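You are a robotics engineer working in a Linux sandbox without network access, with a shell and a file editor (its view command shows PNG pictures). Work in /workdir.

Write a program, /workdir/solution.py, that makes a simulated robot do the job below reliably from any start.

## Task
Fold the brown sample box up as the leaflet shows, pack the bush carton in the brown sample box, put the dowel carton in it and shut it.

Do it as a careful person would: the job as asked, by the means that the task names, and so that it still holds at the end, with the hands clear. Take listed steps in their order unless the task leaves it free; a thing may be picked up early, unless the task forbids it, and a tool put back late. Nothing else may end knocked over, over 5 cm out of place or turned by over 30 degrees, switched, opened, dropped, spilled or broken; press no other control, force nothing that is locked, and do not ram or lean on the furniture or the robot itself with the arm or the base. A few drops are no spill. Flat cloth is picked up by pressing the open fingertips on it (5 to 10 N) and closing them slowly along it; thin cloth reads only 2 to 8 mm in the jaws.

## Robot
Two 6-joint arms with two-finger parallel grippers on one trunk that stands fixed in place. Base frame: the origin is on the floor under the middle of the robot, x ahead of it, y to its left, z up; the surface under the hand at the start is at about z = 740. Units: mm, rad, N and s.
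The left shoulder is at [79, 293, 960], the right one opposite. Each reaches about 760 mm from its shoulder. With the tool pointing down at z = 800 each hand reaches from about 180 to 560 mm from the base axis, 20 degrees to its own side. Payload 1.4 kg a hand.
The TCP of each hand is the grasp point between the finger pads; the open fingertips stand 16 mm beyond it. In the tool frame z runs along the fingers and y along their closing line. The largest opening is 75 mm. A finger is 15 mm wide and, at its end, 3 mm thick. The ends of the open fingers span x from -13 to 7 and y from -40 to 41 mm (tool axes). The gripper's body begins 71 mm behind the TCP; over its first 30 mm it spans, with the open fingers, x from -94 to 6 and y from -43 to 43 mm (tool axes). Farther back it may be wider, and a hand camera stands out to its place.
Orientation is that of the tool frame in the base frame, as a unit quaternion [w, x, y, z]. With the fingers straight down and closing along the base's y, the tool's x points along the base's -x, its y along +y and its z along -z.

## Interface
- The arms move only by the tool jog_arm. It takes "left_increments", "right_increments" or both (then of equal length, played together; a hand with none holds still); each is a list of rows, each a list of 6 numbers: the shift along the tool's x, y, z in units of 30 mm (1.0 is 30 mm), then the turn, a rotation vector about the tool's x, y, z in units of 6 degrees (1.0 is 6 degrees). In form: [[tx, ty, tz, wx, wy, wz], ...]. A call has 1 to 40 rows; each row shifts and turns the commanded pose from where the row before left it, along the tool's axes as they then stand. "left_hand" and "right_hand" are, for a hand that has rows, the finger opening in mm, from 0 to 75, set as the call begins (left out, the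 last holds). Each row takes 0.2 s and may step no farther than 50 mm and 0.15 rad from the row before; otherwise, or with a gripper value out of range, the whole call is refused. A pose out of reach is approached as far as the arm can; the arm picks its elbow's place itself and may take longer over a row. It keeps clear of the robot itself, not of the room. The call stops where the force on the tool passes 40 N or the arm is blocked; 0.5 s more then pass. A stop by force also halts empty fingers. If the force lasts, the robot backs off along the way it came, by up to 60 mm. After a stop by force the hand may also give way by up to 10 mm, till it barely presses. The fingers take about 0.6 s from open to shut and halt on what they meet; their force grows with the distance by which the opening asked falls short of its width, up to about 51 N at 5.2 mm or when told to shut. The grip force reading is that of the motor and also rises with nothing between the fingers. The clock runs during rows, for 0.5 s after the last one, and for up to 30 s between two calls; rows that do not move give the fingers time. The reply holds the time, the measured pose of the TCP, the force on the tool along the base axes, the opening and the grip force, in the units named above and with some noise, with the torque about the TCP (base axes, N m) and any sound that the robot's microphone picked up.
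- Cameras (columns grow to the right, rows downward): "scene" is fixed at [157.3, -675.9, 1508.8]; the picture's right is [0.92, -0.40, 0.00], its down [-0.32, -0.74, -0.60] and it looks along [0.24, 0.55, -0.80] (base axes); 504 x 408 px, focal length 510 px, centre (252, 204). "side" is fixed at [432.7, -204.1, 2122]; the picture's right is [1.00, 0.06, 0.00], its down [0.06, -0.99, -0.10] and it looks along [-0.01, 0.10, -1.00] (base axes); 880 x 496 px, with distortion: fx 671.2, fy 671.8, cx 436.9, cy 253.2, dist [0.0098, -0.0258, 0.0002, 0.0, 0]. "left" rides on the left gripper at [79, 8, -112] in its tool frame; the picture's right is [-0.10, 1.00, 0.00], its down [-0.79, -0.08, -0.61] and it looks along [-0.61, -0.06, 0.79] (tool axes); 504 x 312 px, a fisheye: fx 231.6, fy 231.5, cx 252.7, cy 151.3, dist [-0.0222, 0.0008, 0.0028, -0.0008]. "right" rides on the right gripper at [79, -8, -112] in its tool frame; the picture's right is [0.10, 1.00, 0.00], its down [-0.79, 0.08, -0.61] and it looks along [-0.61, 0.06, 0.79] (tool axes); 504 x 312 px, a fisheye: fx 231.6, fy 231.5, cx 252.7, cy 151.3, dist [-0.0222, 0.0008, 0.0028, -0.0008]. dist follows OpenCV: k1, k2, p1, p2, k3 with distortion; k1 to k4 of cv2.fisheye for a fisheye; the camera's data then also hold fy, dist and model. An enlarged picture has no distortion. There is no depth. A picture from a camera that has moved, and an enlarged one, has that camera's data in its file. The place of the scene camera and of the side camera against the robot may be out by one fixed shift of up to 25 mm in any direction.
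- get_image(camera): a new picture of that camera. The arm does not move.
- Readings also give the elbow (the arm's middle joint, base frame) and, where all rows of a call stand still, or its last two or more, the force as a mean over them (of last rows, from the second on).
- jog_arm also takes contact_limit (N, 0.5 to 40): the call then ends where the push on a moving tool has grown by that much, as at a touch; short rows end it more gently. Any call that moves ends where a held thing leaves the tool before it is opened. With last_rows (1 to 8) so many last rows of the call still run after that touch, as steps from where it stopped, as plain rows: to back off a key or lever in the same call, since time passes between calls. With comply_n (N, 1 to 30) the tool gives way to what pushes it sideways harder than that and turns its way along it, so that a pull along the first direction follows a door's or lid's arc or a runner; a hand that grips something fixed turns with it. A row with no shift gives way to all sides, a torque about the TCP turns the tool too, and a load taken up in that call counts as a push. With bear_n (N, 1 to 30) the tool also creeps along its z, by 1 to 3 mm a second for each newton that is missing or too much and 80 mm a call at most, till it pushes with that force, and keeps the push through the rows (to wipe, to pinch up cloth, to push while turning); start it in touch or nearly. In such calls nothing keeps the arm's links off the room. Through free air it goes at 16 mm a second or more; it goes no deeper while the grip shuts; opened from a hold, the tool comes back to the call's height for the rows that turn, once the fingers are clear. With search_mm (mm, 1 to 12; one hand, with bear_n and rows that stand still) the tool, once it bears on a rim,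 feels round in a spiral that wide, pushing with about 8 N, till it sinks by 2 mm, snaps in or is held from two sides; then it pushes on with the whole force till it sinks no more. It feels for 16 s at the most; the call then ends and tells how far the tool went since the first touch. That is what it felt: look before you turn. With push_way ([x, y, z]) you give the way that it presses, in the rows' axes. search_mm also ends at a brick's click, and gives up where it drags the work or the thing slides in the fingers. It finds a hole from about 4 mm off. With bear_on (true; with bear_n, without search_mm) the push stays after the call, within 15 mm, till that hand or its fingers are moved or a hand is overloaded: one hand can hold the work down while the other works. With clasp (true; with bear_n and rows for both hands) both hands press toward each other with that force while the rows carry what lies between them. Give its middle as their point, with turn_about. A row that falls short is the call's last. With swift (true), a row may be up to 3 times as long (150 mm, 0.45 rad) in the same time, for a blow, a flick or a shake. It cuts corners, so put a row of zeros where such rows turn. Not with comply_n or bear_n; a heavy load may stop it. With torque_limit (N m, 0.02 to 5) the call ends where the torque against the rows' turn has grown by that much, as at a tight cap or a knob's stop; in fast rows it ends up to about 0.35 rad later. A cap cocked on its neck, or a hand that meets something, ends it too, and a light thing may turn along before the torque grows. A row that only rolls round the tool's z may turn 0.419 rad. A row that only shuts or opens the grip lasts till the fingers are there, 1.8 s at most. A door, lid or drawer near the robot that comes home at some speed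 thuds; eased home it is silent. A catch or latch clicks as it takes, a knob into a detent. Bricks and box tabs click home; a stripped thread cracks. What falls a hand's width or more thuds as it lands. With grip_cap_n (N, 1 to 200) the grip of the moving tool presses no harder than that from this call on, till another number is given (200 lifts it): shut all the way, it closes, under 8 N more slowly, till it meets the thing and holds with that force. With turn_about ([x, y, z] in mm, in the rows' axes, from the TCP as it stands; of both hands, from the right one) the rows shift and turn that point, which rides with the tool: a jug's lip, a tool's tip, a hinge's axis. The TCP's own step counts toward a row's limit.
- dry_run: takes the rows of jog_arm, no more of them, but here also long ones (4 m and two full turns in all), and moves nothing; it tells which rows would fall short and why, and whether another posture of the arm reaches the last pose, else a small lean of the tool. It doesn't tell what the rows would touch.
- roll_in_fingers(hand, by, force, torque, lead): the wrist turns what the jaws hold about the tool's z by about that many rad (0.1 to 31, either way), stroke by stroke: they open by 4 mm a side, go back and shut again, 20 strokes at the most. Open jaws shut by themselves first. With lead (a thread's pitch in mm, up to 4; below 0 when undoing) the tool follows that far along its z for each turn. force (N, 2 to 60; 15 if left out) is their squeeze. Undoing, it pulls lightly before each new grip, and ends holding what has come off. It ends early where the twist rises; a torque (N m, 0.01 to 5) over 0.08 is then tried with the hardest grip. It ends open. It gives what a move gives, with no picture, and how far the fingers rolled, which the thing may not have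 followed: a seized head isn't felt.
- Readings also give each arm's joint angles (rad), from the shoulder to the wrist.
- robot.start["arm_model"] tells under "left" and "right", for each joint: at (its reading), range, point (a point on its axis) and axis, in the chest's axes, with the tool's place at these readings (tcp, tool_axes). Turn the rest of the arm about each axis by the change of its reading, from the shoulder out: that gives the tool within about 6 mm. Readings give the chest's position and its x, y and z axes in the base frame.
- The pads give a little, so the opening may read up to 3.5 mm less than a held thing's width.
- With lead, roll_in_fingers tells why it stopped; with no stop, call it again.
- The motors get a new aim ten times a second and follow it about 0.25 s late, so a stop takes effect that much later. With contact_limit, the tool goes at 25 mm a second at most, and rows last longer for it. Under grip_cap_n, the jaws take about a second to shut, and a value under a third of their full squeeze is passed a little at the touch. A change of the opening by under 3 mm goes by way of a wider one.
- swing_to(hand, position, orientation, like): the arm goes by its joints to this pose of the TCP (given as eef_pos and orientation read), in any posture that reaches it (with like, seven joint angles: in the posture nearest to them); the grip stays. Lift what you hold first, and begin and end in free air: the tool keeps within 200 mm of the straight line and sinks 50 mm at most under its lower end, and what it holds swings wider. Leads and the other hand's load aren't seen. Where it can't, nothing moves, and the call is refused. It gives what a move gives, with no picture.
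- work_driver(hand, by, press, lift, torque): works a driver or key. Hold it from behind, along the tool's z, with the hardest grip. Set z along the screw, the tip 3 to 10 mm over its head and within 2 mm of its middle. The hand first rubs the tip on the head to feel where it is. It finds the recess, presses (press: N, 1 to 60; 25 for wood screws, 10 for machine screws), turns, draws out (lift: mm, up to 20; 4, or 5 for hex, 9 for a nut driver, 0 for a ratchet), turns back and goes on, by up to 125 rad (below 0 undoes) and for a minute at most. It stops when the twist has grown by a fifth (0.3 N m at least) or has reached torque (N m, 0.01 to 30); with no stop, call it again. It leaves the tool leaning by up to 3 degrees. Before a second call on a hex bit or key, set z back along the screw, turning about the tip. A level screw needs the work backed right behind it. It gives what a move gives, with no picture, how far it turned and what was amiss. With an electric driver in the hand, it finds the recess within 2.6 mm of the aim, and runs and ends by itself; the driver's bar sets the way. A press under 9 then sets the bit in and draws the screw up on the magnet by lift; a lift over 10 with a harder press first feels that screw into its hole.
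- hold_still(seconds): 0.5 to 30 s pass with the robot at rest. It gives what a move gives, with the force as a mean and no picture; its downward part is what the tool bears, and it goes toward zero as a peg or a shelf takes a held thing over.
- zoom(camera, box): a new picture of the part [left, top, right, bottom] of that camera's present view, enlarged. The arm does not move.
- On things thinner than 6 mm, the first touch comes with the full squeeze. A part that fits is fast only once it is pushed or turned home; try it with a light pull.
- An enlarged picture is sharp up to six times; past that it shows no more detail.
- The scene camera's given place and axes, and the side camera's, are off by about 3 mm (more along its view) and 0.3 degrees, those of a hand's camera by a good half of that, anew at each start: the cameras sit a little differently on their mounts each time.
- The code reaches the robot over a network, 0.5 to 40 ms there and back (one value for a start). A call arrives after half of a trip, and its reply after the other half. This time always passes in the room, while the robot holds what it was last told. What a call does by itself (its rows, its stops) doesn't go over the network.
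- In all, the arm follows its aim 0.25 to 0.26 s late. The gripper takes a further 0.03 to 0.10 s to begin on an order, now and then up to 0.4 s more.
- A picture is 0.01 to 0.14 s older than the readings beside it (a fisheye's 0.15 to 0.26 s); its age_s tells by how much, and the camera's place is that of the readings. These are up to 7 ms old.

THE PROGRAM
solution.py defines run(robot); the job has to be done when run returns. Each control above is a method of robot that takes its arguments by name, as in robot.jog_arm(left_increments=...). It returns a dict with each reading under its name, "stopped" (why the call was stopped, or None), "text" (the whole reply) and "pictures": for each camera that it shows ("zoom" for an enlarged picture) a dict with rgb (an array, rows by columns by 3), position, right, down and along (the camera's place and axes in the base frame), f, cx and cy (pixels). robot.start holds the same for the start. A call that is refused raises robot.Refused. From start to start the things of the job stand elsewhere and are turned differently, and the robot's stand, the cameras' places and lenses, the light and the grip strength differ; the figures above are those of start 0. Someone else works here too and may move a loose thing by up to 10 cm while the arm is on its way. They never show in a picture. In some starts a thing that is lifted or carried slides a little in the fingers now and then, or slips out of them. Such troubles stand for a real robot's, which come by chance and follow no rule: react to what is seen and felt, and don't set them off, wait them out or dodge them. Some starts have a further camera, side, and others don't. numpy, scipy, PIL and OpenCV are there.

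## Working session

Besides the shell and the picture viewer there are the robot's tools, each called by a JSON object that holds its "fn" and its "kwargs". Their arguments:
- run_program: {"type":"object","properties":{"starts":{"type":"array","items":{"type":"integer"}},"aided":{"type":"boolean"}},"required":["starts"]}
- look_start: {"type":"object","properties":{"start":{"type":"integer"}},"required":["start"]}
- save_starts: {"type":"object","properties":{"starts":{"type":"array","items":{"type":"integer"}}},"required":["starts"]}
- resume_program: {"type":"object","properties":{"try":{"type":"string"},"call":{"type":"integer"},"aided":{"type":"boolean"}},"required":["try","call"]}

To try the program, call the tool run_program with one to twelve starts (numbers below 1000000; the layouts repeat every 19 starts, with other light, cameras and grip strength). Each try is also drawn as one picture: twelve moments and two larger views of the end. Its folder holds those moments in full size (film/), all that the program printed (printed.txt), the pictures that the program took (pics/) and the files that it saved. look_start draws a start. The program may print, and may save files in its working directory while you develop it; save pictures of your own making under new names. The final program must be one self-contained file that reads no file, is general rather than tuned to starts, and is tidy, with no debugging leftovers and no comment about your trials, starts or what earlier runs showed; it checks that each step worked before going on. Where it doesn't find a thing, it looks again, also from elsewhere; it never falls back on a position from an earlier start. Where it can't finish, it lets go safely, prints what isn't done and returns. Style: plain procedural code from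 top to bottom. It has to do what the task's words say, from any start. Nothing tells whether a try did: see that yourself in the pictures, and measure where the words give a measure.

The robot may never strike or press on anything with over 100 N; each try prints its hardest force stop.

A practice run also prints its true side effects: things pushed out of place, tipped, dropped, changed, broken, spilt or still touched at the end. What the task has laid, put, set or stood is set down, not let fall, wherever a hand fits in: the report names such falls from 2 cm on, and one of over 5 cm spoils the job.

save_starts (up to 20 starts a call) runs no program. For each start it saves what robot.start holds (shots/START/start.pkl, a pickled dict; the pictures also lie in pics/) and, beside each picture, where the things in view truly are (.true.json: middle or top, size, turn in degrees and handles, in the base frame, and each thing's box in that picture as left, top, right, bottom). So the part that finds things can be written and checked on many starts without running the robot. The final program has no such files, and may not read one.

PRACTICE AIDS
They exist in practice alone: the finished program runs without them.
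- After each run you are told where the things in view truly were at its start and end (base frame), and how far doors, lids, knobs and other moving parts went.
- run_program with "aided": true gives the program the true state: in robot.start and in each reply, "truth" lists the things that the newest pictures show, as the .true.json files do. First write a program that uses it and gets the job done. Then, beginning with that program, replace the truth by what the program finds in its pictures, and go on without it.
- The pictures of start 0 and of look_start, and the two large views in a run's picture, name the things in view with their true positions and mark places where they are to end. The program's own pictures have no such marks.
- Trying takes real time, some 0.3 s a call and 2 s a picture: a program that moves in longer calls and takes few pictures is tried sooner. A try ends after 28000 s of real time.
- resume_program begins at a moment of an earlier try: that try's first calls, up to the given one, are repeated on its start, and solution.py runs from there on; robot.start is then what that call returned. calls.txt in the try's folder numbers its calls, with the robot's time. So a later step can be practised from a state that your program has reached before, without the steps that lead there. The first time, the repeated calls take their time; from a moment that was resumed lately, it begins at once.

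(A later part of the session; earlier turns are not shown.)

```bash
cd /workdir; ls; ls dev; ls runs | tail -30
```

```text
dev
pics
runs
shots
solution.py
start0
__pycache__
cal0.pkl
cal1.py
cal2.py
cal_0.pkl
coll.pkl
coll.py
geo.py
kin.py
lib.py
m.py
ortho0.py
reach.py
sheet.py
show.py
true_poses.npy
v
vis0.py
viz.py
002_start5
003_start0
004_start0
005_start0
006_start0
007_start0
008_start0
009_start0
010_start0
011_start0
012_start0
013_start0
014_start0
015_start0
016_start0
017_start0
018_start0
019_start0
020_start0
021_start0
022_start0
023_start0
024_start0
```

```bash
cd /workdir/dev; cat geo.py kin.py lib.py
```

```text
import numpy as np, cv2
from scipy.spatial.transform import Rotation as Rot

def mirror(poly):
    return [(-x, y) for x, y in poly[::-1]]
def both(half):
    return half + mirror(half)
def flip(poly):
    return [(x, -y) for x, y in poly[::-1]]
SIDE = [(91.5, -73.8), (146.8, -73.8), (146.8, 73.8), (91.5, 73.8)]
EAR = [(94.6, 73.3), (144.8, 73.3), (144.8, 112.5), (135.0, 133.2), (94.6, 133.2)]
WING = [(87, 138.2), (93.5, 139.8), (100.5, 143.3), (109, 150), (117, 158.3), (126, 172.5), (134.2, 189.5), (134.2, 249.6), (87, 268.3)]
# name: parent, point on the crease, crease direction, outline
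PANELS = {
    'base': (None, (0, 0), (1, 0), both([(91.5, -76.5), (91.5, 76.5)])),
    'side+': ('base', (91.5, 0), (0, -1), SIDE),
    'side-': ('base', (-91.5, 0), (0, 1), mirror(SIDE)),
    'fear+': ('side+', (0, -73.3), (-1, 0), flip(EAR)),
    'fear-': ('side-', (0, -73.3), (-1, 0), mirror(flip(EAR))),
    'bear+': ('side+', (0, 73.3), (1, 0), EAR),
    'bear-': ('side-', (0, 73.3), (1, 0), mirror(EAR)),
    'front': ('base', (0, -76.5), (-1, 0), both([(92.8, -132.2), (92.8, -76.5)])),
    'top': ('front', (0, -131.5), (-1, 0), both([(88.7, -138.4), (88.7, -131.5)])),
    'inner': ('top', (0, -138.4), (-1, 0), both([(33, -192.1), (34.7, -195), (65.8, -195), (67.5, -192.1), (86, -192.1), (88.6, -138.4)])),
    'back': ('base', (0, 76.5), (1, 0), both([(91.5, 76.5), (91.5, 132.2)])),
    'lid': ('back', (0, 131.7), (1, 0), both([(87.7, 131.7), (87.7, 275)])),
    'wing+': ('lid', (87, 0), (0, -1), WING),
    'wing-': ('lid', (-87, 0), (0, 1), mirror(WING)),
    'flap': ('lid', (0, 274.8), (1, 0), both([(82.3, 274.8), (70.3, 321.5)])),
}
def pose(R=np.eye(3), p=(0, 0, 0)):
    T = np.eye(4); T[:3, :3] = R; T[:3, 3] = p
    return T
def rot(v):
    return cv2.Rodrigues(np.asarray(v, float))[0]
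def rotvec(R):
    return Rot.from_matrix(R).as_rotvec()
def turn(axis, point, angle):
    R = rot(np.asarray(axis, float) * angle)
    return pose(R, point - R @ np.asarray(point, float))
def inv(T):
    return pose(T[:3, :3].T, -T[:3, :3].T @ T[:3, 3])
def apply(T, P):
    return np.asarray(P, float) @ T[:3, :3].T + T[:3, 3]
def panel_frames(ang):
    F = {}
    for n, (par, pt, ax, _) in PANELS.items():
        F[n] = np.eye(4) if par is None else F[par] @ turn((*ax, 0), (*pt, 1.5), np.radians(ang.get(n, 0)))
    return F
def flat_pose(x, y, yaw, z=740):
    return pose(rot([0, 0, yaw]), (x, y, z))
def cam_pose(pic):
    R = np.array([pic['right'], pic['down'], pic['along']]).T
    u, _, vt = np.linalg.svd(R)
    return pose(u @ vt, pic['position'])
def pixels(pic, Pc):
    x, y, z = Pc[..., 0], Pc[..., 1], Pc[..., 2]
    model = pic.get('model')
    if model == 'fisheye':
        r = np.hypot(x, y) + 1e-9
        t = np.arctan2(r, z); k = pic['dist']
        s = t * (1 + t**2 * (k[0] + t**2 * (k[1] + t**2 * (k[2] + t**2 * k[3])))) / r
        a, b = x * s, y * s
    else:
        z = np.maximum(z, 1e-3)
        a, b = x / z, y / z
        if 'dist' in pic:
            k1, k2, p1, p2, k3 = pic['dist']
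            r2 = np.minimum(a * a + b * b, 2.0)
            g = 1 + r2 * (k1 + r2 * (k2 + r2 * k3))
            a, b = a * g + 2 * p1 * a * b + p2 * (r2 + 2 * a * a), b * g + p1 * (r2 + 2 * b * b) + 2 * p2 * a * b
    return np.stack([pic['cx'] - 0.5 + pic['f'] * a, pic['cy'] - 0.5 + pic.get('fy', pic['f']) * b], -1)
import numpy as np
from geo import *
J6=[0,1,3,4,5,6]
def arm_from(start,h):
    m=start['arm_model'][h]
    ax=np.array(m['axis'])[J6];ax/=np.linalg.norm(ax,axis=1)[:,None]
    u,_,vt=np.linalg.svd(np.array(m['tool_axes']).T)
    c=np.array([0,0,start['chest position'][2]])
    return dict(at=np.array(m['at'])[J6],range=np.array(m['range'])[J6],point=np.array(m['point'])[J6]+c,axis=ax,tool=pose(u@vt,m['tcp']+c))
def fk(A,q):
    T=np.eye(4);pts=[];axs=[];fr=[]
    for i in range(6):
        pts.append(apply(T,A['point'][i]));axs.append(T[:3,:3]@A['axis'][i])
        T=T@turn(A['axis'][i],A['point'][i],q[i]-A['at'][i]);fr.append(T)
    return T@A['tool'],np.array(pts),np.array(axs)
def jac(T,pts,axs): return np.c_[np.cross(axs,T[:3,3]-pts),axs].T
def ik(A,G,q,it=30):
    for _ in range(it):
        T,p,a=fk(A,q);Jm=jac(T,p,a);Jm[3:]*=200
        e=np.r_[G[:3,3]-T[:3,3],200*rotvec(G[:3,:3]@T[:3,:3].T)]
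        if np.linalg.norm(e)<0.05: break
        d=np.linalg.solve(Jm.T@Jm+25*np.eye(6),Jm.T@e)
        q=np.clip(q+d*min(1,0.5/abs(d).max()),*A['range'].T)
    return q,np.linalg.norm(e)
def grav(T,pts,axs):
    com=np.array([(pts[1]+pts[2])/2,(pts[2]+pts[3])/2,(pts[3]+pts[4])/2,(pts[4]+pts[5])/2,apply(T,[-40,0,-90])])
    m=np.array([1.47,0.98,0.47,0.4,0.55]);tau=np.zeros(6)
    for i in range(1,6):
        tau[i]=np.cross((com[i-1:]-pts[i])/1000,np.outer(m[i-1:],[0,0,-9.81])).sum(0)@axs[i]
    return tau
import numpy as np, cv2, pickle, time
from scipy.optimize import least_squares
from geo import *
from kin import *
import vis0
np.set_printoptions(suppress=True,linewidth=220)
H = ('left', 'right')
class S: pass
SIG = np.r_[[.015] * 3, [.04] * 3, [12] * 3, [.0003, .001, .001, .005, .005, .005], [1.5] * 3, [.003] * 3]
def read_pose(r, h):
    w, x, y, z = r[h + '_orientation']
    return pose(Rot.from_quat([x, y, z, w]).as_matrix(), r[h + '_eef_pos'])
def init(robot, start=None):
    S.robot = robot; S.r = robot.start; S.n = 0; S.log = []
    st = start or robot.start
    S.scene = {k: v for k, v in st['pictures']['scene'].items() if k != 'rgb'}
    S.arm = {h: arm_from(st, h) for h in H}
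    S.cmd = {h: read_pose(S.r, h) for h in H}
    S.q = {h: joints(h) for h in H}
    S.cal = {h: np.zeros(21) for h in H}
    S.goal = {h: where(h) for h in H}
    S.push = {h: np.zeros(6) for h in H}
def joints(h):
    return ik(S.arm[h], read_pose(S.r, h), np.array(S.r[h + '_joint angles'])[J6])[0]
def true_pose(h, q, x=None):
    x = S.cal[h] if x is None else x
    A = S.arm[h]
    return pose(p=x[6:9]) @ fk(A, q + x[:6] + x[9:15] * grav(*fk(A, q)))[0]
def where(h): return true_pose(h, joints(h))
def solve(h, G, q):
    x = S.cal[h]; A = S.arm[h]
    qt, e = ik(A, pose(p=-x[6:9]) @ G, q + x[:6])
    q = qt - x[:6] - x[9:15] * grav(*fk(A, qt - x[:6]))
    return q, e + 200 * np.abs(q - np.clip(q, *A['range'].T)).sum()
def tool(p, z=(0, 0, -1), x=(-1, 0, 0)):
    z = np.array(z, float); z /= np.linalg.norm(z)
    x = np.array(x, float); x -= z * (x @ z); x /= np.linalg.norm(x)
    return pose(np.array([x, np.cross(z, x), z]).T, p)
def at(R, p, tip=(0, 0, 16)):
    return pose(R, np.asarray(p, float) - R @ np.asarray(tip, float))
def facing(az, pitch=0, roll=0):
    """tool x toward azimuth az; pitch>0 leans the top backward (fingertips lead); roll about the tool's x"""
    return rot([0, 0, np.radians(az)]) @ rot([0, -np.radians(pitch), 0]) @ rot([np.radians(roll), 0, 0]) @ np.diag([1., -1, -1])
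def between(A, B, t):
    return pose(A[:3, :3] @ rot(rotvec(A[:3, :3].T @ B[:3, :3]) * t), A[:3, 3] + (B[:3, 3] - A[:3, 3]) * t)
def densify(A, path, step, astep):
    out = []
    for B in path:
        n = int(max(1, np.ceil(np.linalg.norm(B[:3, 3] - A[:3, 3]) / step), np.ceil(np.linalg.norm(rotvec(A[:3, :3].T @ B[:3, :3])) / astep)))
        out += [between(A, B, (k + 1) / n) for k in range(n)]; A = B
    return out
def rows(A, path):
    out = []
    for B in path:
        D = inv(A) @ B
        out.append([float(v) for v in np.r_[D[:3, 3] / 30, np.degrees(rotvec(D[:3, :3])) / 6]]); A = B
    return out
GAIN = np.array([80, 80, 80, 10, 10, 10.])
def push(F, T, tip=(0, 0, 16)):
    """a waypoint: pose T and the wrench about the TCP of force F (world, N) exerted at tip"""
    F = np.asarray(F, float)
    return T, np.r_[F, np.cross(T[:3, :3] @ tip, F) / 1000]
def move(step=25, astep=0.12, still=0, grip={}, opts={}, dry=False, **paths):
    G = {}
    for h, p in paths.items():
        A, wa = S.goal[h], S.push[h]; G[h] = []
        for w in p if isinstance(p, list) else [p]:
            B, wb = w if isinstance(w, tuple) else (w, np.zeros(6))
            seg = densify(A, [B], step, astep)
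            m = max(len(seg), int(np.ceil(np.linalg.norm((wb - wa)[:3]) / 2)))
            G[h] += [(between(A, B, k / m), wa + (wb - wa) * k / m) for k in range(1, m + 1)]
            A, wa = B, wb
    n = max(len(p) for p in G.values()) + still
    G = {h: p + [p[-1]] * (n - len(p)) for h, p in G.items()}
    Q = {}; P = {}
    for h in G:
        q = S.q[h]; Q[h] = []; P[h] = []
        for T, w in G[h]:
            q, e = solve(h, T, q); Q[h].append(q)
            if e > 1: raise RuntimeError(f'UNREACHABLE {h} {T[:3, 3].round()} {q.round(2)} {e:.1f}')
            Jm = jac(*fk(S.arm[h], q)); Jm[:3] /= 1000
            qc = q + Jm.T @ w / GAIN
            qk = np.clip(qc, S.arm[h]['range'][:, 0] + 0.01, S.arm[h]['range'][:, 1] - 0.01)
            if abs(qk - qc).max() > 0.011: print('push clipped', qc.round(2))
            P[h].append(fk(S.arm[h], qk)[0])
    for k in range(0, n, 40):
        a = {h + '_increments': rows(S.cmd[h], p[k:k + 40]) for h, p in P.items()}
        if dry: return S.robot.dry_run(**a)['text']
        a.update({h + '_hand': g for h, g in grip.items()})
        S.r = S.robot.jog_arm(**a, **opts); S.n += 1
        j = min(n, k + 40) - 1
        for h in P: S.cmd[h], (S.goal[h], S.push[h]), S.q[h] = P[h][j], G[h][j], Q[h][j]
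        extra = [l for l in S.r['text'].split('\n') if not l.startswith(('left_', 'right_', 'time_s', 'chest', 'left joints', 'right joints'))]
        if extra: print('   [%d]' % S.n, extra)
        if S.r['stopped'] or 'out of reach' in S.r['text']:
            if not S.r['stopped']: raise RuntimeError('short')
            print('STOP', S.n, S.r['stopped'])
            for h in P: S.cmd[h] = read_pose(S.r, h); S.q[h] = joints(h); S.goal[h] = where(h); S.push[h] = np.zeros(6)
            break
    return S.r
def felt(h):
    """force that the tool exerts, from the servo deflection"""
    q = joints(h); qc = ik(S.arm[h], S.cmd[h], q)[0]
    Jm = jac(*fk(S.arm[h], q))[:3] / 1000
    wgt = 1 / np.array([.5, .5, .5, .08, .08, .08])
    return np.linalg.lstsq(Jm.T * wgt[:, None], GAIN * (qc - q) * wgt, rcond=None)[0]
def snap(cam, box=None, tag=''):
    r = S.robot.get_image(camera=cam) if box is None else S.robot.zoom(camera=cam, box=[int(b) for b in box])
    S.n += 1
    p = list(r['pictures'].values())[0]
    S.truth = r.get('truth')
    S.log.append(dict(n=S.n, cam=cam, tag=tag, pic=p, r={k: v for k, v in S.r.items() if k not in ('pictures', 'text')}, cmd=dict(S.cmd), truth=S.truth, tp={h: where(h) for h in H}))
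    return p
def save(): pickle.dump(S.log, open('log.pkl', 'wb'))
NAMES = {'right side': 'side+', 'left side': 'side-', 'right front ear': 'fear+', 'left front ear': 'fear-', 'right back ear': 'bear+', 'left back ear': 'bear-', 'front wall': 'front', 'wall top': 'top', 'inner wall': 'inner', 'back wall': 'back', 'lid': 'lid', 'right lid wing': 'wing+', 'left lid wing': 'wing-', 'lid flap': 'flap'}
def truth_state(truth):
    ang = {NAMES[t['name'][17:]]: t['now'] for t in truth if t['name'][17:] in NAMES}
    b = [t for t in truth if t['name'] == 'brown sample box']
    return ang, (b[0]['centre'] + [b[0]['yaw'], b[0]['tilt']] if b else None)
def look(tag, p=None, w=260, cam='scene'):
    box = None
    if p is not None:
        sc = S.scene; Pc = apply(inv(cam_pose(sc)), p); u = pixels(sc, Pc); a = w / 2 * sc['f'] / Pc[2]
        box = [max(0, u[0] - a), max(0, u[1] - a * .8), min(504, u[0] + a), min(408, u[1] + a * .8)]
    snap(cam, box, tag)
    ang, b = truth_state(S.truth or [])
    print(S.n, tag, {k: v for k, v in ang.items() if abs(v) > 0.5}, b, *[f"{h[0]}: e{(where(h)[:3,3]-S.goal[h][:3,3]).round(1)} F{felt(h).round(1)}" for h in H])
def pose_error(A, B):
    D = inv(A) @ B
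    return np.r_[D[:3, 3], rotvec(D[:3, :3])]
def eye(h, q, X, x): return true_pose(h, q, x) @ X @ pose(rot(x[18:]), x[15:18])
def fit_cal(h, obs):
    def res(y):
        return np.concatenate([W @ pose_error(C, eye(h, q, X, y * SIG)) for q, X, C, W in obs] + [y])
    s = least_squares(res, np.zeros(21), loss='soft_l1', f_scale=2)
    S.cal[h] = s.x * SIG
    print(h, 'cal rms', s.fun[:-21].std().round(2), (S.cal[h] * np.where(SIG < 1, 57.3, 1)).round(2))
```

```bash
cd /workdir; cat runs/024_start0/solution.py; echo ------; cat runs/006_start0/solution.py; echo -----; cat dev/vis0.py dev/viz.py dev/show.py dev/reach.py
```

```text
import sys; sys.path.insert(0,'/workdir/dev')
from lib import *
def run(robot):
  try:
    init(robot)
    S.cal=pickle.load(open('/workdir/dev/cal_0.pkl','rb'));S.goal={h:where(h) for h in H};h='right'
    def th(): return truth_state(S.r['truth'])[0][name]
    def W(): return S.r['right_width']
    def rep(t):
        T=inv(B)@where(h);w=W()
        print(t,apply(T,[0,-w/2,16])[::2].round(1),'w',w,S.r[h+'_gripper_force'],'th',th(),truth_state(S.r['truth'])[1])
    def A(r,w,N=0,z=3.5,f=1,a=3): return push((0,0,-N),B@at(facing(90,0,-r),(a,0,z),(0,-w/2,16)),(0,-w/2*f,16))
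    name,C='side-',pose(rot([0,0,np.pi]),(-91.5,45,-2))
    def loc():
        b=truth_state(S.r['truth'])[1];return flat_pose(b[0],b[1],np.radians(b[3]))@C
    B=loc();c=apply(B,[25,0,25])
    move(right=A(0,60,0,75,a=-1),grip={'right':60})
    move(right=A(-3,60,0,5,a=-1),step=15)
    move(right=A(-3,60,12,f=.4,a=-1),step=10)
    move(right=A(-3,56,12,f=.4,a=1),grip={'right':50},still=2)
    move(right=[A(r,W(),N) for r,N in ((5,11),(15,10),(28,8),(60,5))],astep=.06);rep(60)
    S.r=robot.hold_still(seconds=25);rep('held')
    move(right=A(60,75,4),grip={'right':75},still=2);rep('open')
    S.r=robot.hold_still(seconds=10);rep('rest')
    move(right=A(30,75,0,15,a=-8));B=loc()
    move(right=A(0,75,8,a=-7))
    w=55*np.cos(np.radians(th()))+4
    move(right=A(0,w,8,a=-7),grip={'right':w},still=2);rep('close')
    move(right=A(60,w,5,a=-7),astep=.06);rep(60)
    move(right=A(60,75,4,a=-7),grip={'right':75},still=2);rep('open')
    move(right=A(0,75,8,a=-7));rep('back')
    for r,hold in ((0,0),(0,20),(20,0),(20,0),(40,0),(60,0)):
        B=loc()
        move(right=A(0,6,8,a=-4),grip={'right':6},step=8,still=1)
        move(right=A(r,6,5,a=-4),astep=.1);rep(('shut',r))
        if hold: S.r=robot.hold_still(seconds=hold)
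        if r==40: look('40',c,200)
        move(right=A(0,6,5,a=-4),astep=.1)
        move(right=A(0,60,8,a=-4),grip={'right':60},step=8,still=2);rep('open')
    move(right=A(0,60,0,75,a=-4));rep('up')
    look('end',c,200)
  finally: save()
------
import sys; sys.path.insert(0,'/workdir/dev')
from lib import *
def run(robot):
    init(robot)
    B=flat_pose(*np.load('/workdir/dev/true_poses.npy')[0])
    park={'left':tool((300,330,930)),'right':tool((280,-400,930))}
    move(left=park['left'])
    for h in ('right','left'):
        obs=[]
        sh=S.arm[h]['point'][0]
        for dx,dy,z,daz,pitch,roll in ((0,0,130,0,0,0),(-40,60,90,60,-15,0),(-40,-60,90,-60,-15,0),(0,60,60,-70,10,20),(0,-60,60,70,10,-20),(-60,0,150,0,15,0),(20,0,60,0,-35,0),(0,80,80,0,-10,25),(0,-30,80,0,-10,-25)):
            p=B[:3,3]+[dx,dy,z]
            az=np.degrees(np.arctan2(*(sh-p)[1::-1]))
            T=pose(facing(az+daz,pitch,roll),p)
            if solve(h,T,S.q[h])[1]>1: print('skip',dx,dy);continue
            move(**{h:T},still=1)
            pic=snap(h);C0=cam_pose(pic)
            C,n,m,cov,_=vis0.fit_cam(pic,C0,B)
            cov=cov*0.5**2+np.diag([.4]*3+[.002]*3)**2
            obs.append((joints(h),inv(read_pose(S.r,h))@C0,C,np.linalg.cholesky(np.linalg.inv(cov)).T))
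            print(n,m.round(2),pose_error(S.cmd[h],read_pose(S.r,h)).round(3))
        move(**{h:park[h]})
        fit_cal(h,obs)
    pickle.dump(S.cal,open('/workdir/dev/cal_0.pkl','wb'))
    save()
-----
import numpy as np,cv2
from geo import *
def brown(rgb):
    im=cv2.GaussianBlur(rgb.astype('f4'),(0,0),0.7)
    return (im[...,0]-im[...,2])/(im.sum(-1)+12), im.mean(-1)
def inside(poly,P):
    poly=np.asarray(poly,float);a=poly;b=np.roll(poly,-1,0)
    x,y=P[...,0,None],P[...,1,None]
    c=((a[:,1]>y)!=(b[:,1]>y))&(x<(b[:,0]-a[:,0])*(y-a[:,1])/(b[:,1]-a[:,1]+1e-12)+a[:,0])
    return c.sum(-1)%2==1
def flat_edges(step=4):
    P=[];N=[]
    for n,(_,_,_,poly) in PANELS.items():
        poly=np.array(poly,float)
        for a,b in zip(poly,np.roll(poly,-1,0)):
            L=np.linalg.norm(b-a)
            if L<6: continue
            t=(b-a)/L;nn=np.array([t[1],-t[0]])
            for s in np.arange(3,L-2.9,step):
                p=a+t*s
                if any(inside(q[3],p+nn*d) for q in PANELS.values() for d in (1,5)): continue
                P.append(p);N.append(nn)
    return np.array(P),np.array(N)
EP,EN=flat_edges()
def sample(im,u): return cv2.remap(im,u[...,0].astype('f4'),u[...,1].astype('f4'),cv2.INTER_LINEAR,borderMode=cv2.BORDER_CONSTANT,borderValue=np.nan)
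def find_edges(pic,M,rng,BL):
    # M: box->camera
    b,l=BL
    eye=inv(M)[:3,3]
    P=np.c_[EP,np.where(((eye[:2]-EP)*EN).sum(1)>0,0.5,3.)]
    T=np.c_[-EN[:,1],EN[:,0],0*EN[:,0]]
    u=pixels(pic,apply(M,P));t=pixels(pic,apply(M,P+T))-u;o=pixels(pic,apply(M,P+np.c_[EN,0*EN[:,0]]))-u
    n=np.c_[t[:,1],-t[:,0]];n/=np.linalg.norm(n,axis=1)[:,None];n*=np.sign((n*o).sum(1))[:,None]
    s=np.arange(-rng-4,rng+4.01,0.5)
    U=u[:,None]+n[:,None]*s[:,None]
    pb=sample(b,U);pl=sample(l,U)
    g=pb[:,6:-10]-pb[:,10:-6]
    ok=(pb[:,:-16]>0.09)&(pb[:,16:]<0.06)&(pl[:,16:]>0.75*pl[:,:-16])
    g=np.nan_to_num(np.where(ok,g,0))
    k=g.argmax(1);i=np.arange(len(k));good=(g[i,k]>0.04)&(k>0)&(k<g.shape[1]-1)
    k=np.clip(k,1,g.shape[1]-2)
    d=(g[i,k-1]-g[i,k+1])/(2*(g[i,k-1]-2*g[i,k]+g[i,k+1])-1e-9)
    off=s[8:-8][k]+np.clip(d,-1,1)*0.5
    return P[good],(u+n*off[:,None])[good],n[good]
def fit_cam(pic,C,B):
    from scipy.optimize import least_squares
    BL=brown(pic['rgb']);x=np.zeros(6)
    f=lambda x:C@pose(rot(x[3:]),x[:3])
    for rng in (25,15,8,4,3):
        P,u,n=find_edges(pic,inv(f(x))@B,rng,BL)
        res=lambda x:np.r_[((pixels(pic,apply(inv(f(x))@B,P))-u)*n).sum(1),x[:3]/10]
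        s=least_squares(res,x,loss='soft_l1',f_scale=rng/10,x_scale=[1,1,1,.005,.005,.005]);x=s.x
    cov=np.linalg.inv(s.jac.T@s.jac)
    return f(x),len(P),np.median(abs(s.fun)),cov,(P,u,n)
import numpy as np,cv2,pickle
from geo import *
def draw_box(im,pic,C,B,ang={},col=(0,255,0),sc=1):
    F=panel_frames(ang)
    for n,(_,_,_,poly) in PANELS.items():
        P=np.array([(x,y,3.) for x,y in poly+poly[:1]])
        P=np.concatenate([np.linspace(a,b,8) for a,b in zip(P[:-1],P[1:])])
        u=(pixels(pic,apply(inv(C)@B@F[n],P))+0.5)*sc-0.5
        cv2.polylines(im,[np.round(np.clip(u,-5e3,5e3)*16).astype(np.int32)],False,col,1,cv2.LINE_AA,4)
def bgr(pic,sc=1,gain=1.4):
    im=cv2.convertScaleAbs(pic['rgb'][:,:,::-1],alpha=gain)
    return cv2.resize(im,None,fx=sc,fy=sc,interpolation=cv2.INTER_CUBIC if sc>1 else cv2.INTER_AREA) if sc!=1 else im.copy()
def label(im,t):
    cv2.putText(im,str(t),(3,14),0,0.5,(0,0,255),1,cv2.LINE_AA); return im
def grid(ims,n,out='/workdir/dev/v/a.png'):
    H=max(i.shape[0] for i in ims);W=max(i.shape[1] for i in ims)
    ims=[cv2.copyMakeBorder(i,0,H-i.shape[0],0,W-i.shape[1],0) for i in ims]
    while len(ims)%n: ims.append(np.zeros_like(ims[0]))
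    cv2.imwrite(out,np.vstack([np.hstack(ims[k:k+n]) for k in range(0,len(ims),n)]))
import sys,glob
from viz import *
run=sorted(glob.glob('/workdir/runs/*'))[-1] if sys.argv[1]=='-' else glob.glob(f'/workdir/runs/{sys.argv[1]}*')[0]
L=pickle.load(open(run+'/log.pkl','rb'))
n=int(sys.argv[2]);sc=float(sys.argv[3])
if len(sys.argv)>4: L=eval('L['+sys.argv[4]+']')
def g(p): return 170/max(np.percentile(p['rgb'],90),60)
grid([label(bgr(e['pic'],sc,g(e['pic'])),f"{e['n']} {e['tag']}") for e in L],n)
from lib import *
import sheet
st=sheet.load(0)
ARM={h:arm_from(st,h) for h in H}
def seed(h,p):
    return np.array([np.arctan2(p[1]-(300 if h=='left' else -300),p[0]-60),1.2,1.2,0.6,1.57,0])
def margin(h,T,q=None):
    A=dict(ARM[h]);R=A['range'];A['range']=R+np.array([-1,1])
    q,e=ik(A,T,seed(h,T[:3,3]) if q is None else q,60)
    m=np.minimum(q-R[:,0],R[:,1]-q)
    return (m.min() if e<1 else -9),m.argmin()+1,q
if __name__=='__main__':
  print(ARM['right']['range'].T)
  for c in ((340,-40),):
    B=flat_pose(*c,np.pi)
    for name,h,az,o,alongs in (('side+','right',0,91.5,(-50,0,50)),('side+','left',0,91.5,(-50,0)),('side-','right',180,91.5,(-50,0,50)),('side-','left',180,91.5,(50,0)),('wing+','right',0,87,(200,240)),('wing-','right',180,87,(-200,-240)),('flap','right',90,274.8,(-50,0,50)),('inner','left',-90,138.4,(-50,0,50))):
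      for al in alongs:
        C=B@pose(rot([0,0,np.radians(az)]))@pose(p=(o,al,0))
        for s in (1,-1):
            out=[]
            for r in (-30,0,20,30,40,50,60,70):
                T=C@at(rot([0,-np.radians(r),0])@facing(90*s),(0,0,3),(0,-25*s,16))
                m,j,q=margin(h,T);out.append(f'{m:5.2f}j{j}')
            print(name,h,al,s,*out)
```

View /workdir/start0/pics/000_scene.png

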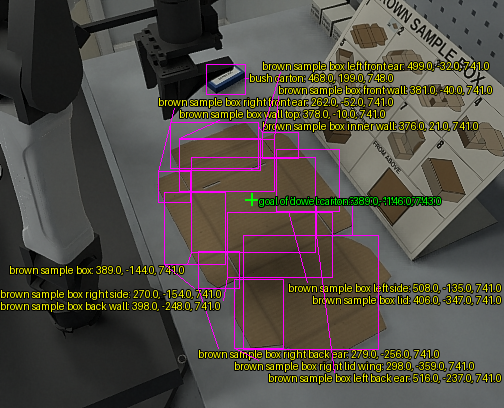

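```bash
cd /workdir; ls runs/024_start0 runs/024_start0/film dev/v; cat runs/024_start0/printed.txt | tail -60; cat shots/0/pics/*scene*.true.json | head -c 5000
```

```text
dev/v:
a.png
all_scene.png
all_side.png
b.png
ortho.png

runs/024_start0:
calls.txt
film
film.png
log.pkl
pics
printed.txt
solution.py

runs/024_start0/film:
00_0s.png
01_7s.png
02_12s.png
03_38s.png
04_50s.png
05_58s.png
06_70s.png
07_90s.png
08_95s.png
09_102s.png
10_109s.png
11_114s.png
60 [1.1 5.1] w 51.0 5.1 th 62.4 [392.0, -143.0, 741.0, -176.0, 0]
held [1.3 5.3] w 50.8 5.6 th 62.5 [393.0, -143.0, 741.0, -176.0, 0]
open [2.2 5.8] w 74.4 0.0 th 34.3 [393.0, -143.0, 741.0, -176.0, 0]
rest [2.4 5.9] w 74.4 0.1 th 34.3 [393.0, -143.0, 741.0, -176.0, 0]
close [-7.6  2.6] w 50.4 2.9 th 37.8 [391.0, -143.0, 741.0, -176.0, 0]
60 [-3.7  6.1] w 49.1 1.4 th 77.5 [390.0, -143.0, 741.0, -176.0, 0]
open [-4.2  6.2] w 74.6 0.1 th 39.9 [389.0, -143.0, 741.0, -176.0, 0]
back [-2.7  2.6] w 74.9 0.2 th 38.4 [389.0, -143.0, 741.0, -176.0, 0]
('shut', 0) [3.3 3.9] w 5.5 1.7 th 86.4 [397.0, -143.0, 741.0, -176.0, 0]
open [-9.5  2.9] w 59.7 0.2 th 46.4 [386.0, -143.0, 741.0, -176.0, 0]
('shut', 0) [3.6 3.6] w 5.9 0.8 th 86.2 [394.0, -143.0, 741.0, -176.0, 0]
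open [-10.7   2.9] w 60.5 0.1 th 49.3 [383.0, -143.0, 741.0, -176.0, 0]
('shut', 20) [0.6 4.8] w 6.0 3.1 th 104.0 [388.0, -143.0, 742.0, -176.0, 0]
open [-14.3   2.9] w 60.1 0.6 th 53.5 [376.0, -143.0, 741.0, -176.0, 0]
('shut', 20) [-0.3  4.7] w 5.9 2.6 th 104.2 [380.0, -143.0, 741.0, -176.0, 0]
open [-14.4   2.8] w 60.2 0.6 th 55.3 [369.0, -142.0, 741.0, -176.0, 0]
('shut', 40) [-4.1  4.8] w 8.5 25.8 th 119.1 [370.0, -142.0, 742.0, -176.0, 0]
31 40 {'side-': 119.1, 'bear-': 1.6} [370.0, -142.0, 742.0, -176.0, 0] l: e[0.1 0.1 0.1] F[-0.   0.1 -0.1] r: e[ 1.1 -1.9  2.2] F[ 2.5  1.3 -6.5]
   [32] ['stopped in row 4 (right hand): the held thing left the tool; the commanded pose is now the measured one']
STOP 32 stopped in row 4 (right hand): the held thing left the tool; the commanded pose is now the measured one
open [-2.   2.9] w 59.5 0.2 th 63.5 [371.0, -140.0, 741.0, -176.0, 0]
Traceback (most recent call last):
  File "solution.py", line 35, in run
    move(right=A(r,6,5,a=-4),astep=.1);rep(('shut',r))
    ~~~~^^^^^^^^^^^^^^^^^^^^^^^^^^^^^^
  File "/workdir/dev/lib.py", line 80, in move
    if e > 1: raise RuntimeError(f'UNREACHABLE {h} {T[:3, 3].round()} {q.round(2)} {e:.1f}')
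              ^^^^^^^^^^^^^^^^^^^^^^^^^^^^^^^^^^^^^^^^^^^^^^^^^^^^^^^^^^^^^^^^^^^^^^^^^^^^^^
RuntimeError: UNREACHABLE right [ 449. -180.  752.] [ 0.26  0.9   2.68 -1.55  1.7   1.69] 2.5
{"time_s": 0.0, "things": [{"name": "brown sample box", "centre": [389.0, -144.0, 741.0], "size": [183.0, 153.0, 3.0], "yaw": -175.0, "tilt": 0, "foot_top_z": [740.0, 743.0], "box": [191, 157, 315, 252]}, {"name": "bush carton", "centre": [468.0, 199.0, 748.0], "size": [85.0, 48.0, 17.0], "yaw": 18.0, "tilt": 0, "foot_top_z": [740.0, 757.0], "box": [206, 64, 245, 94]}, {"name": "brown sample box inside", "top": [389.0, -146.0, 743.0], "size": [156.0, 116.0], "yaw": -175.0}, {"name": "dowel carton", "centre": [366.0, 298.0, 748.0], "size": [75.0, 46.0, 17.0], "yaw": -1.0, "tilt": 0, "foot_top_z": [740.0, 757.0]}, {"name": "brown sample box inner wall", "centre": [376.0, 21.0, 741.0], "handles": [[374.0, 40.0, 741.0]], "moves": "turns", "axis": [1.0, 0.08, 0.0], "pivot": [378.0, -6.0, 741.0], "now": -0.0, "shut_open": [90.0, 0.0], "box": [170, 122, 258, 168]}, {"name": "brown sample box wall top", "centre": [378.0, -10.0, 741.0], "moves": "turns", "axis": [1.0, 0.08, 0.0], "pivot": [378.0, -13.0, 741.0], "now": -0.0, "shut_open": [90.0, 0.0], "box": [179, 138, 260, 170]}, {"name": "brown sample box right side", "centre": [270.0, -154.0, 741.0], "moves": "turns", "axis": [-0.08, 1.0, 0.0], "pivot": [298.0, -152.0, 741.0], "now": -0.0, "shut_open": [90.0, 0.0], "box": [164, 192, 225, 264]}, {"name": "brown sample box right front ear", "centre": [262.0, -52.0, 741.0], "handles": [[265.0, -29.0, 741.0]], "moves": "turns", "axis": [1.0, 0.08, 0.0], "pivot": [264.0, -81.0, 741.0], "now": -0.0, "shut_open": [90.0, 0.0], "box": [158, 171, 190, 202]}, {"name": "brown sample box front wall", "centre":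 [381.0, -40.0, 741.0], "moves": "turns", "axis": [1.0, 0.08, 0.0], "pivot": [383.0, -68.0, 741.0], "now": -0.0, "shut_open": [90.0, 0.0], "box": [179, 139, 274, 191]}, {"name": "brown sample box right back ear", "centre": [279.0, -256.0, 741.0], "handles": [[285.0, -278.0, 741.0]], "moves": "turns", "axis": [-1.0, -0.08, 0.0], "pivot": [276.0, -227.0, 741.0], "now": 0.0, "shut_open": [90.0, 0.0], "box": [198, 251, 239, 288]}, {"name": "brown sample box left front ear", "centre": [499.0, -32.0, 741.0], "handles": [[487.0, -11.0, 741.0]], "moves": "turns", "axis": [1.0, 0.08, 0.0], "pivot": [503.0, -62.0, 741.0], "now": -0.0, "shut_open": [90.0, 0.0], "box": [262, 132, 298, 158]}, {"name": "brown sample box back wall", "centre": [398.0, -248.0, 741.0], "moves": "turns", "axis": [-1.0, -0.08, 0.0], "pivot": [395.0, -221.0, 741.0], "now": -0.0, "shut_open": [90.0, 0.0], "box": [227, 212, 332, 277]}, {"name": "brown sample box left side", "centre": [508.0, -135.0, 741.0], "moves": "turns", "axis": [0.08, -1.0, 0.0], "pivot": [480.0, -137.0, 741.0], "now": -0.0, "shut_open": [90.0, 0.0], "box": [276, 149, 339, 211]}, {"name": "brown sample box right lid wing", "centre": [298.0, -359.0, 741.0], "handles": [[282.0, -374.0, 741.0]], "moves": "turns", "axis": [-0.08, 1.0, 0.0], "pivot": [319.0, -354.0, 741.0], "now": 0.0, "shut_open": [90.0, 0.0], "box": [234, 279, 283, 348]}, {"name": "brown sample box lid", "centre": [406.0, -347.0, 741.0], "moves": "turns", "axis": [-1.0, -0.08, 0.0], "pivot": [400.0, -275.0, 741.0], "now": 0.0, "shut_open": [90.0, 0.0], "box": [243, 235, 378, 349]}, {"name": "brown sample box left back ear", "centre": [516.0, -237.0, 741.0], "handles": [[507.0, -260.0, 741.0]], "moves": "turns", "axis": [-1.0, -0.08, 0.0], "pivot": [515.0, -208.0, 741.0], "now":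 0.0, "shut_open": [90.0, 0.0], "box": [316, 200, 352, 235]}]}
```

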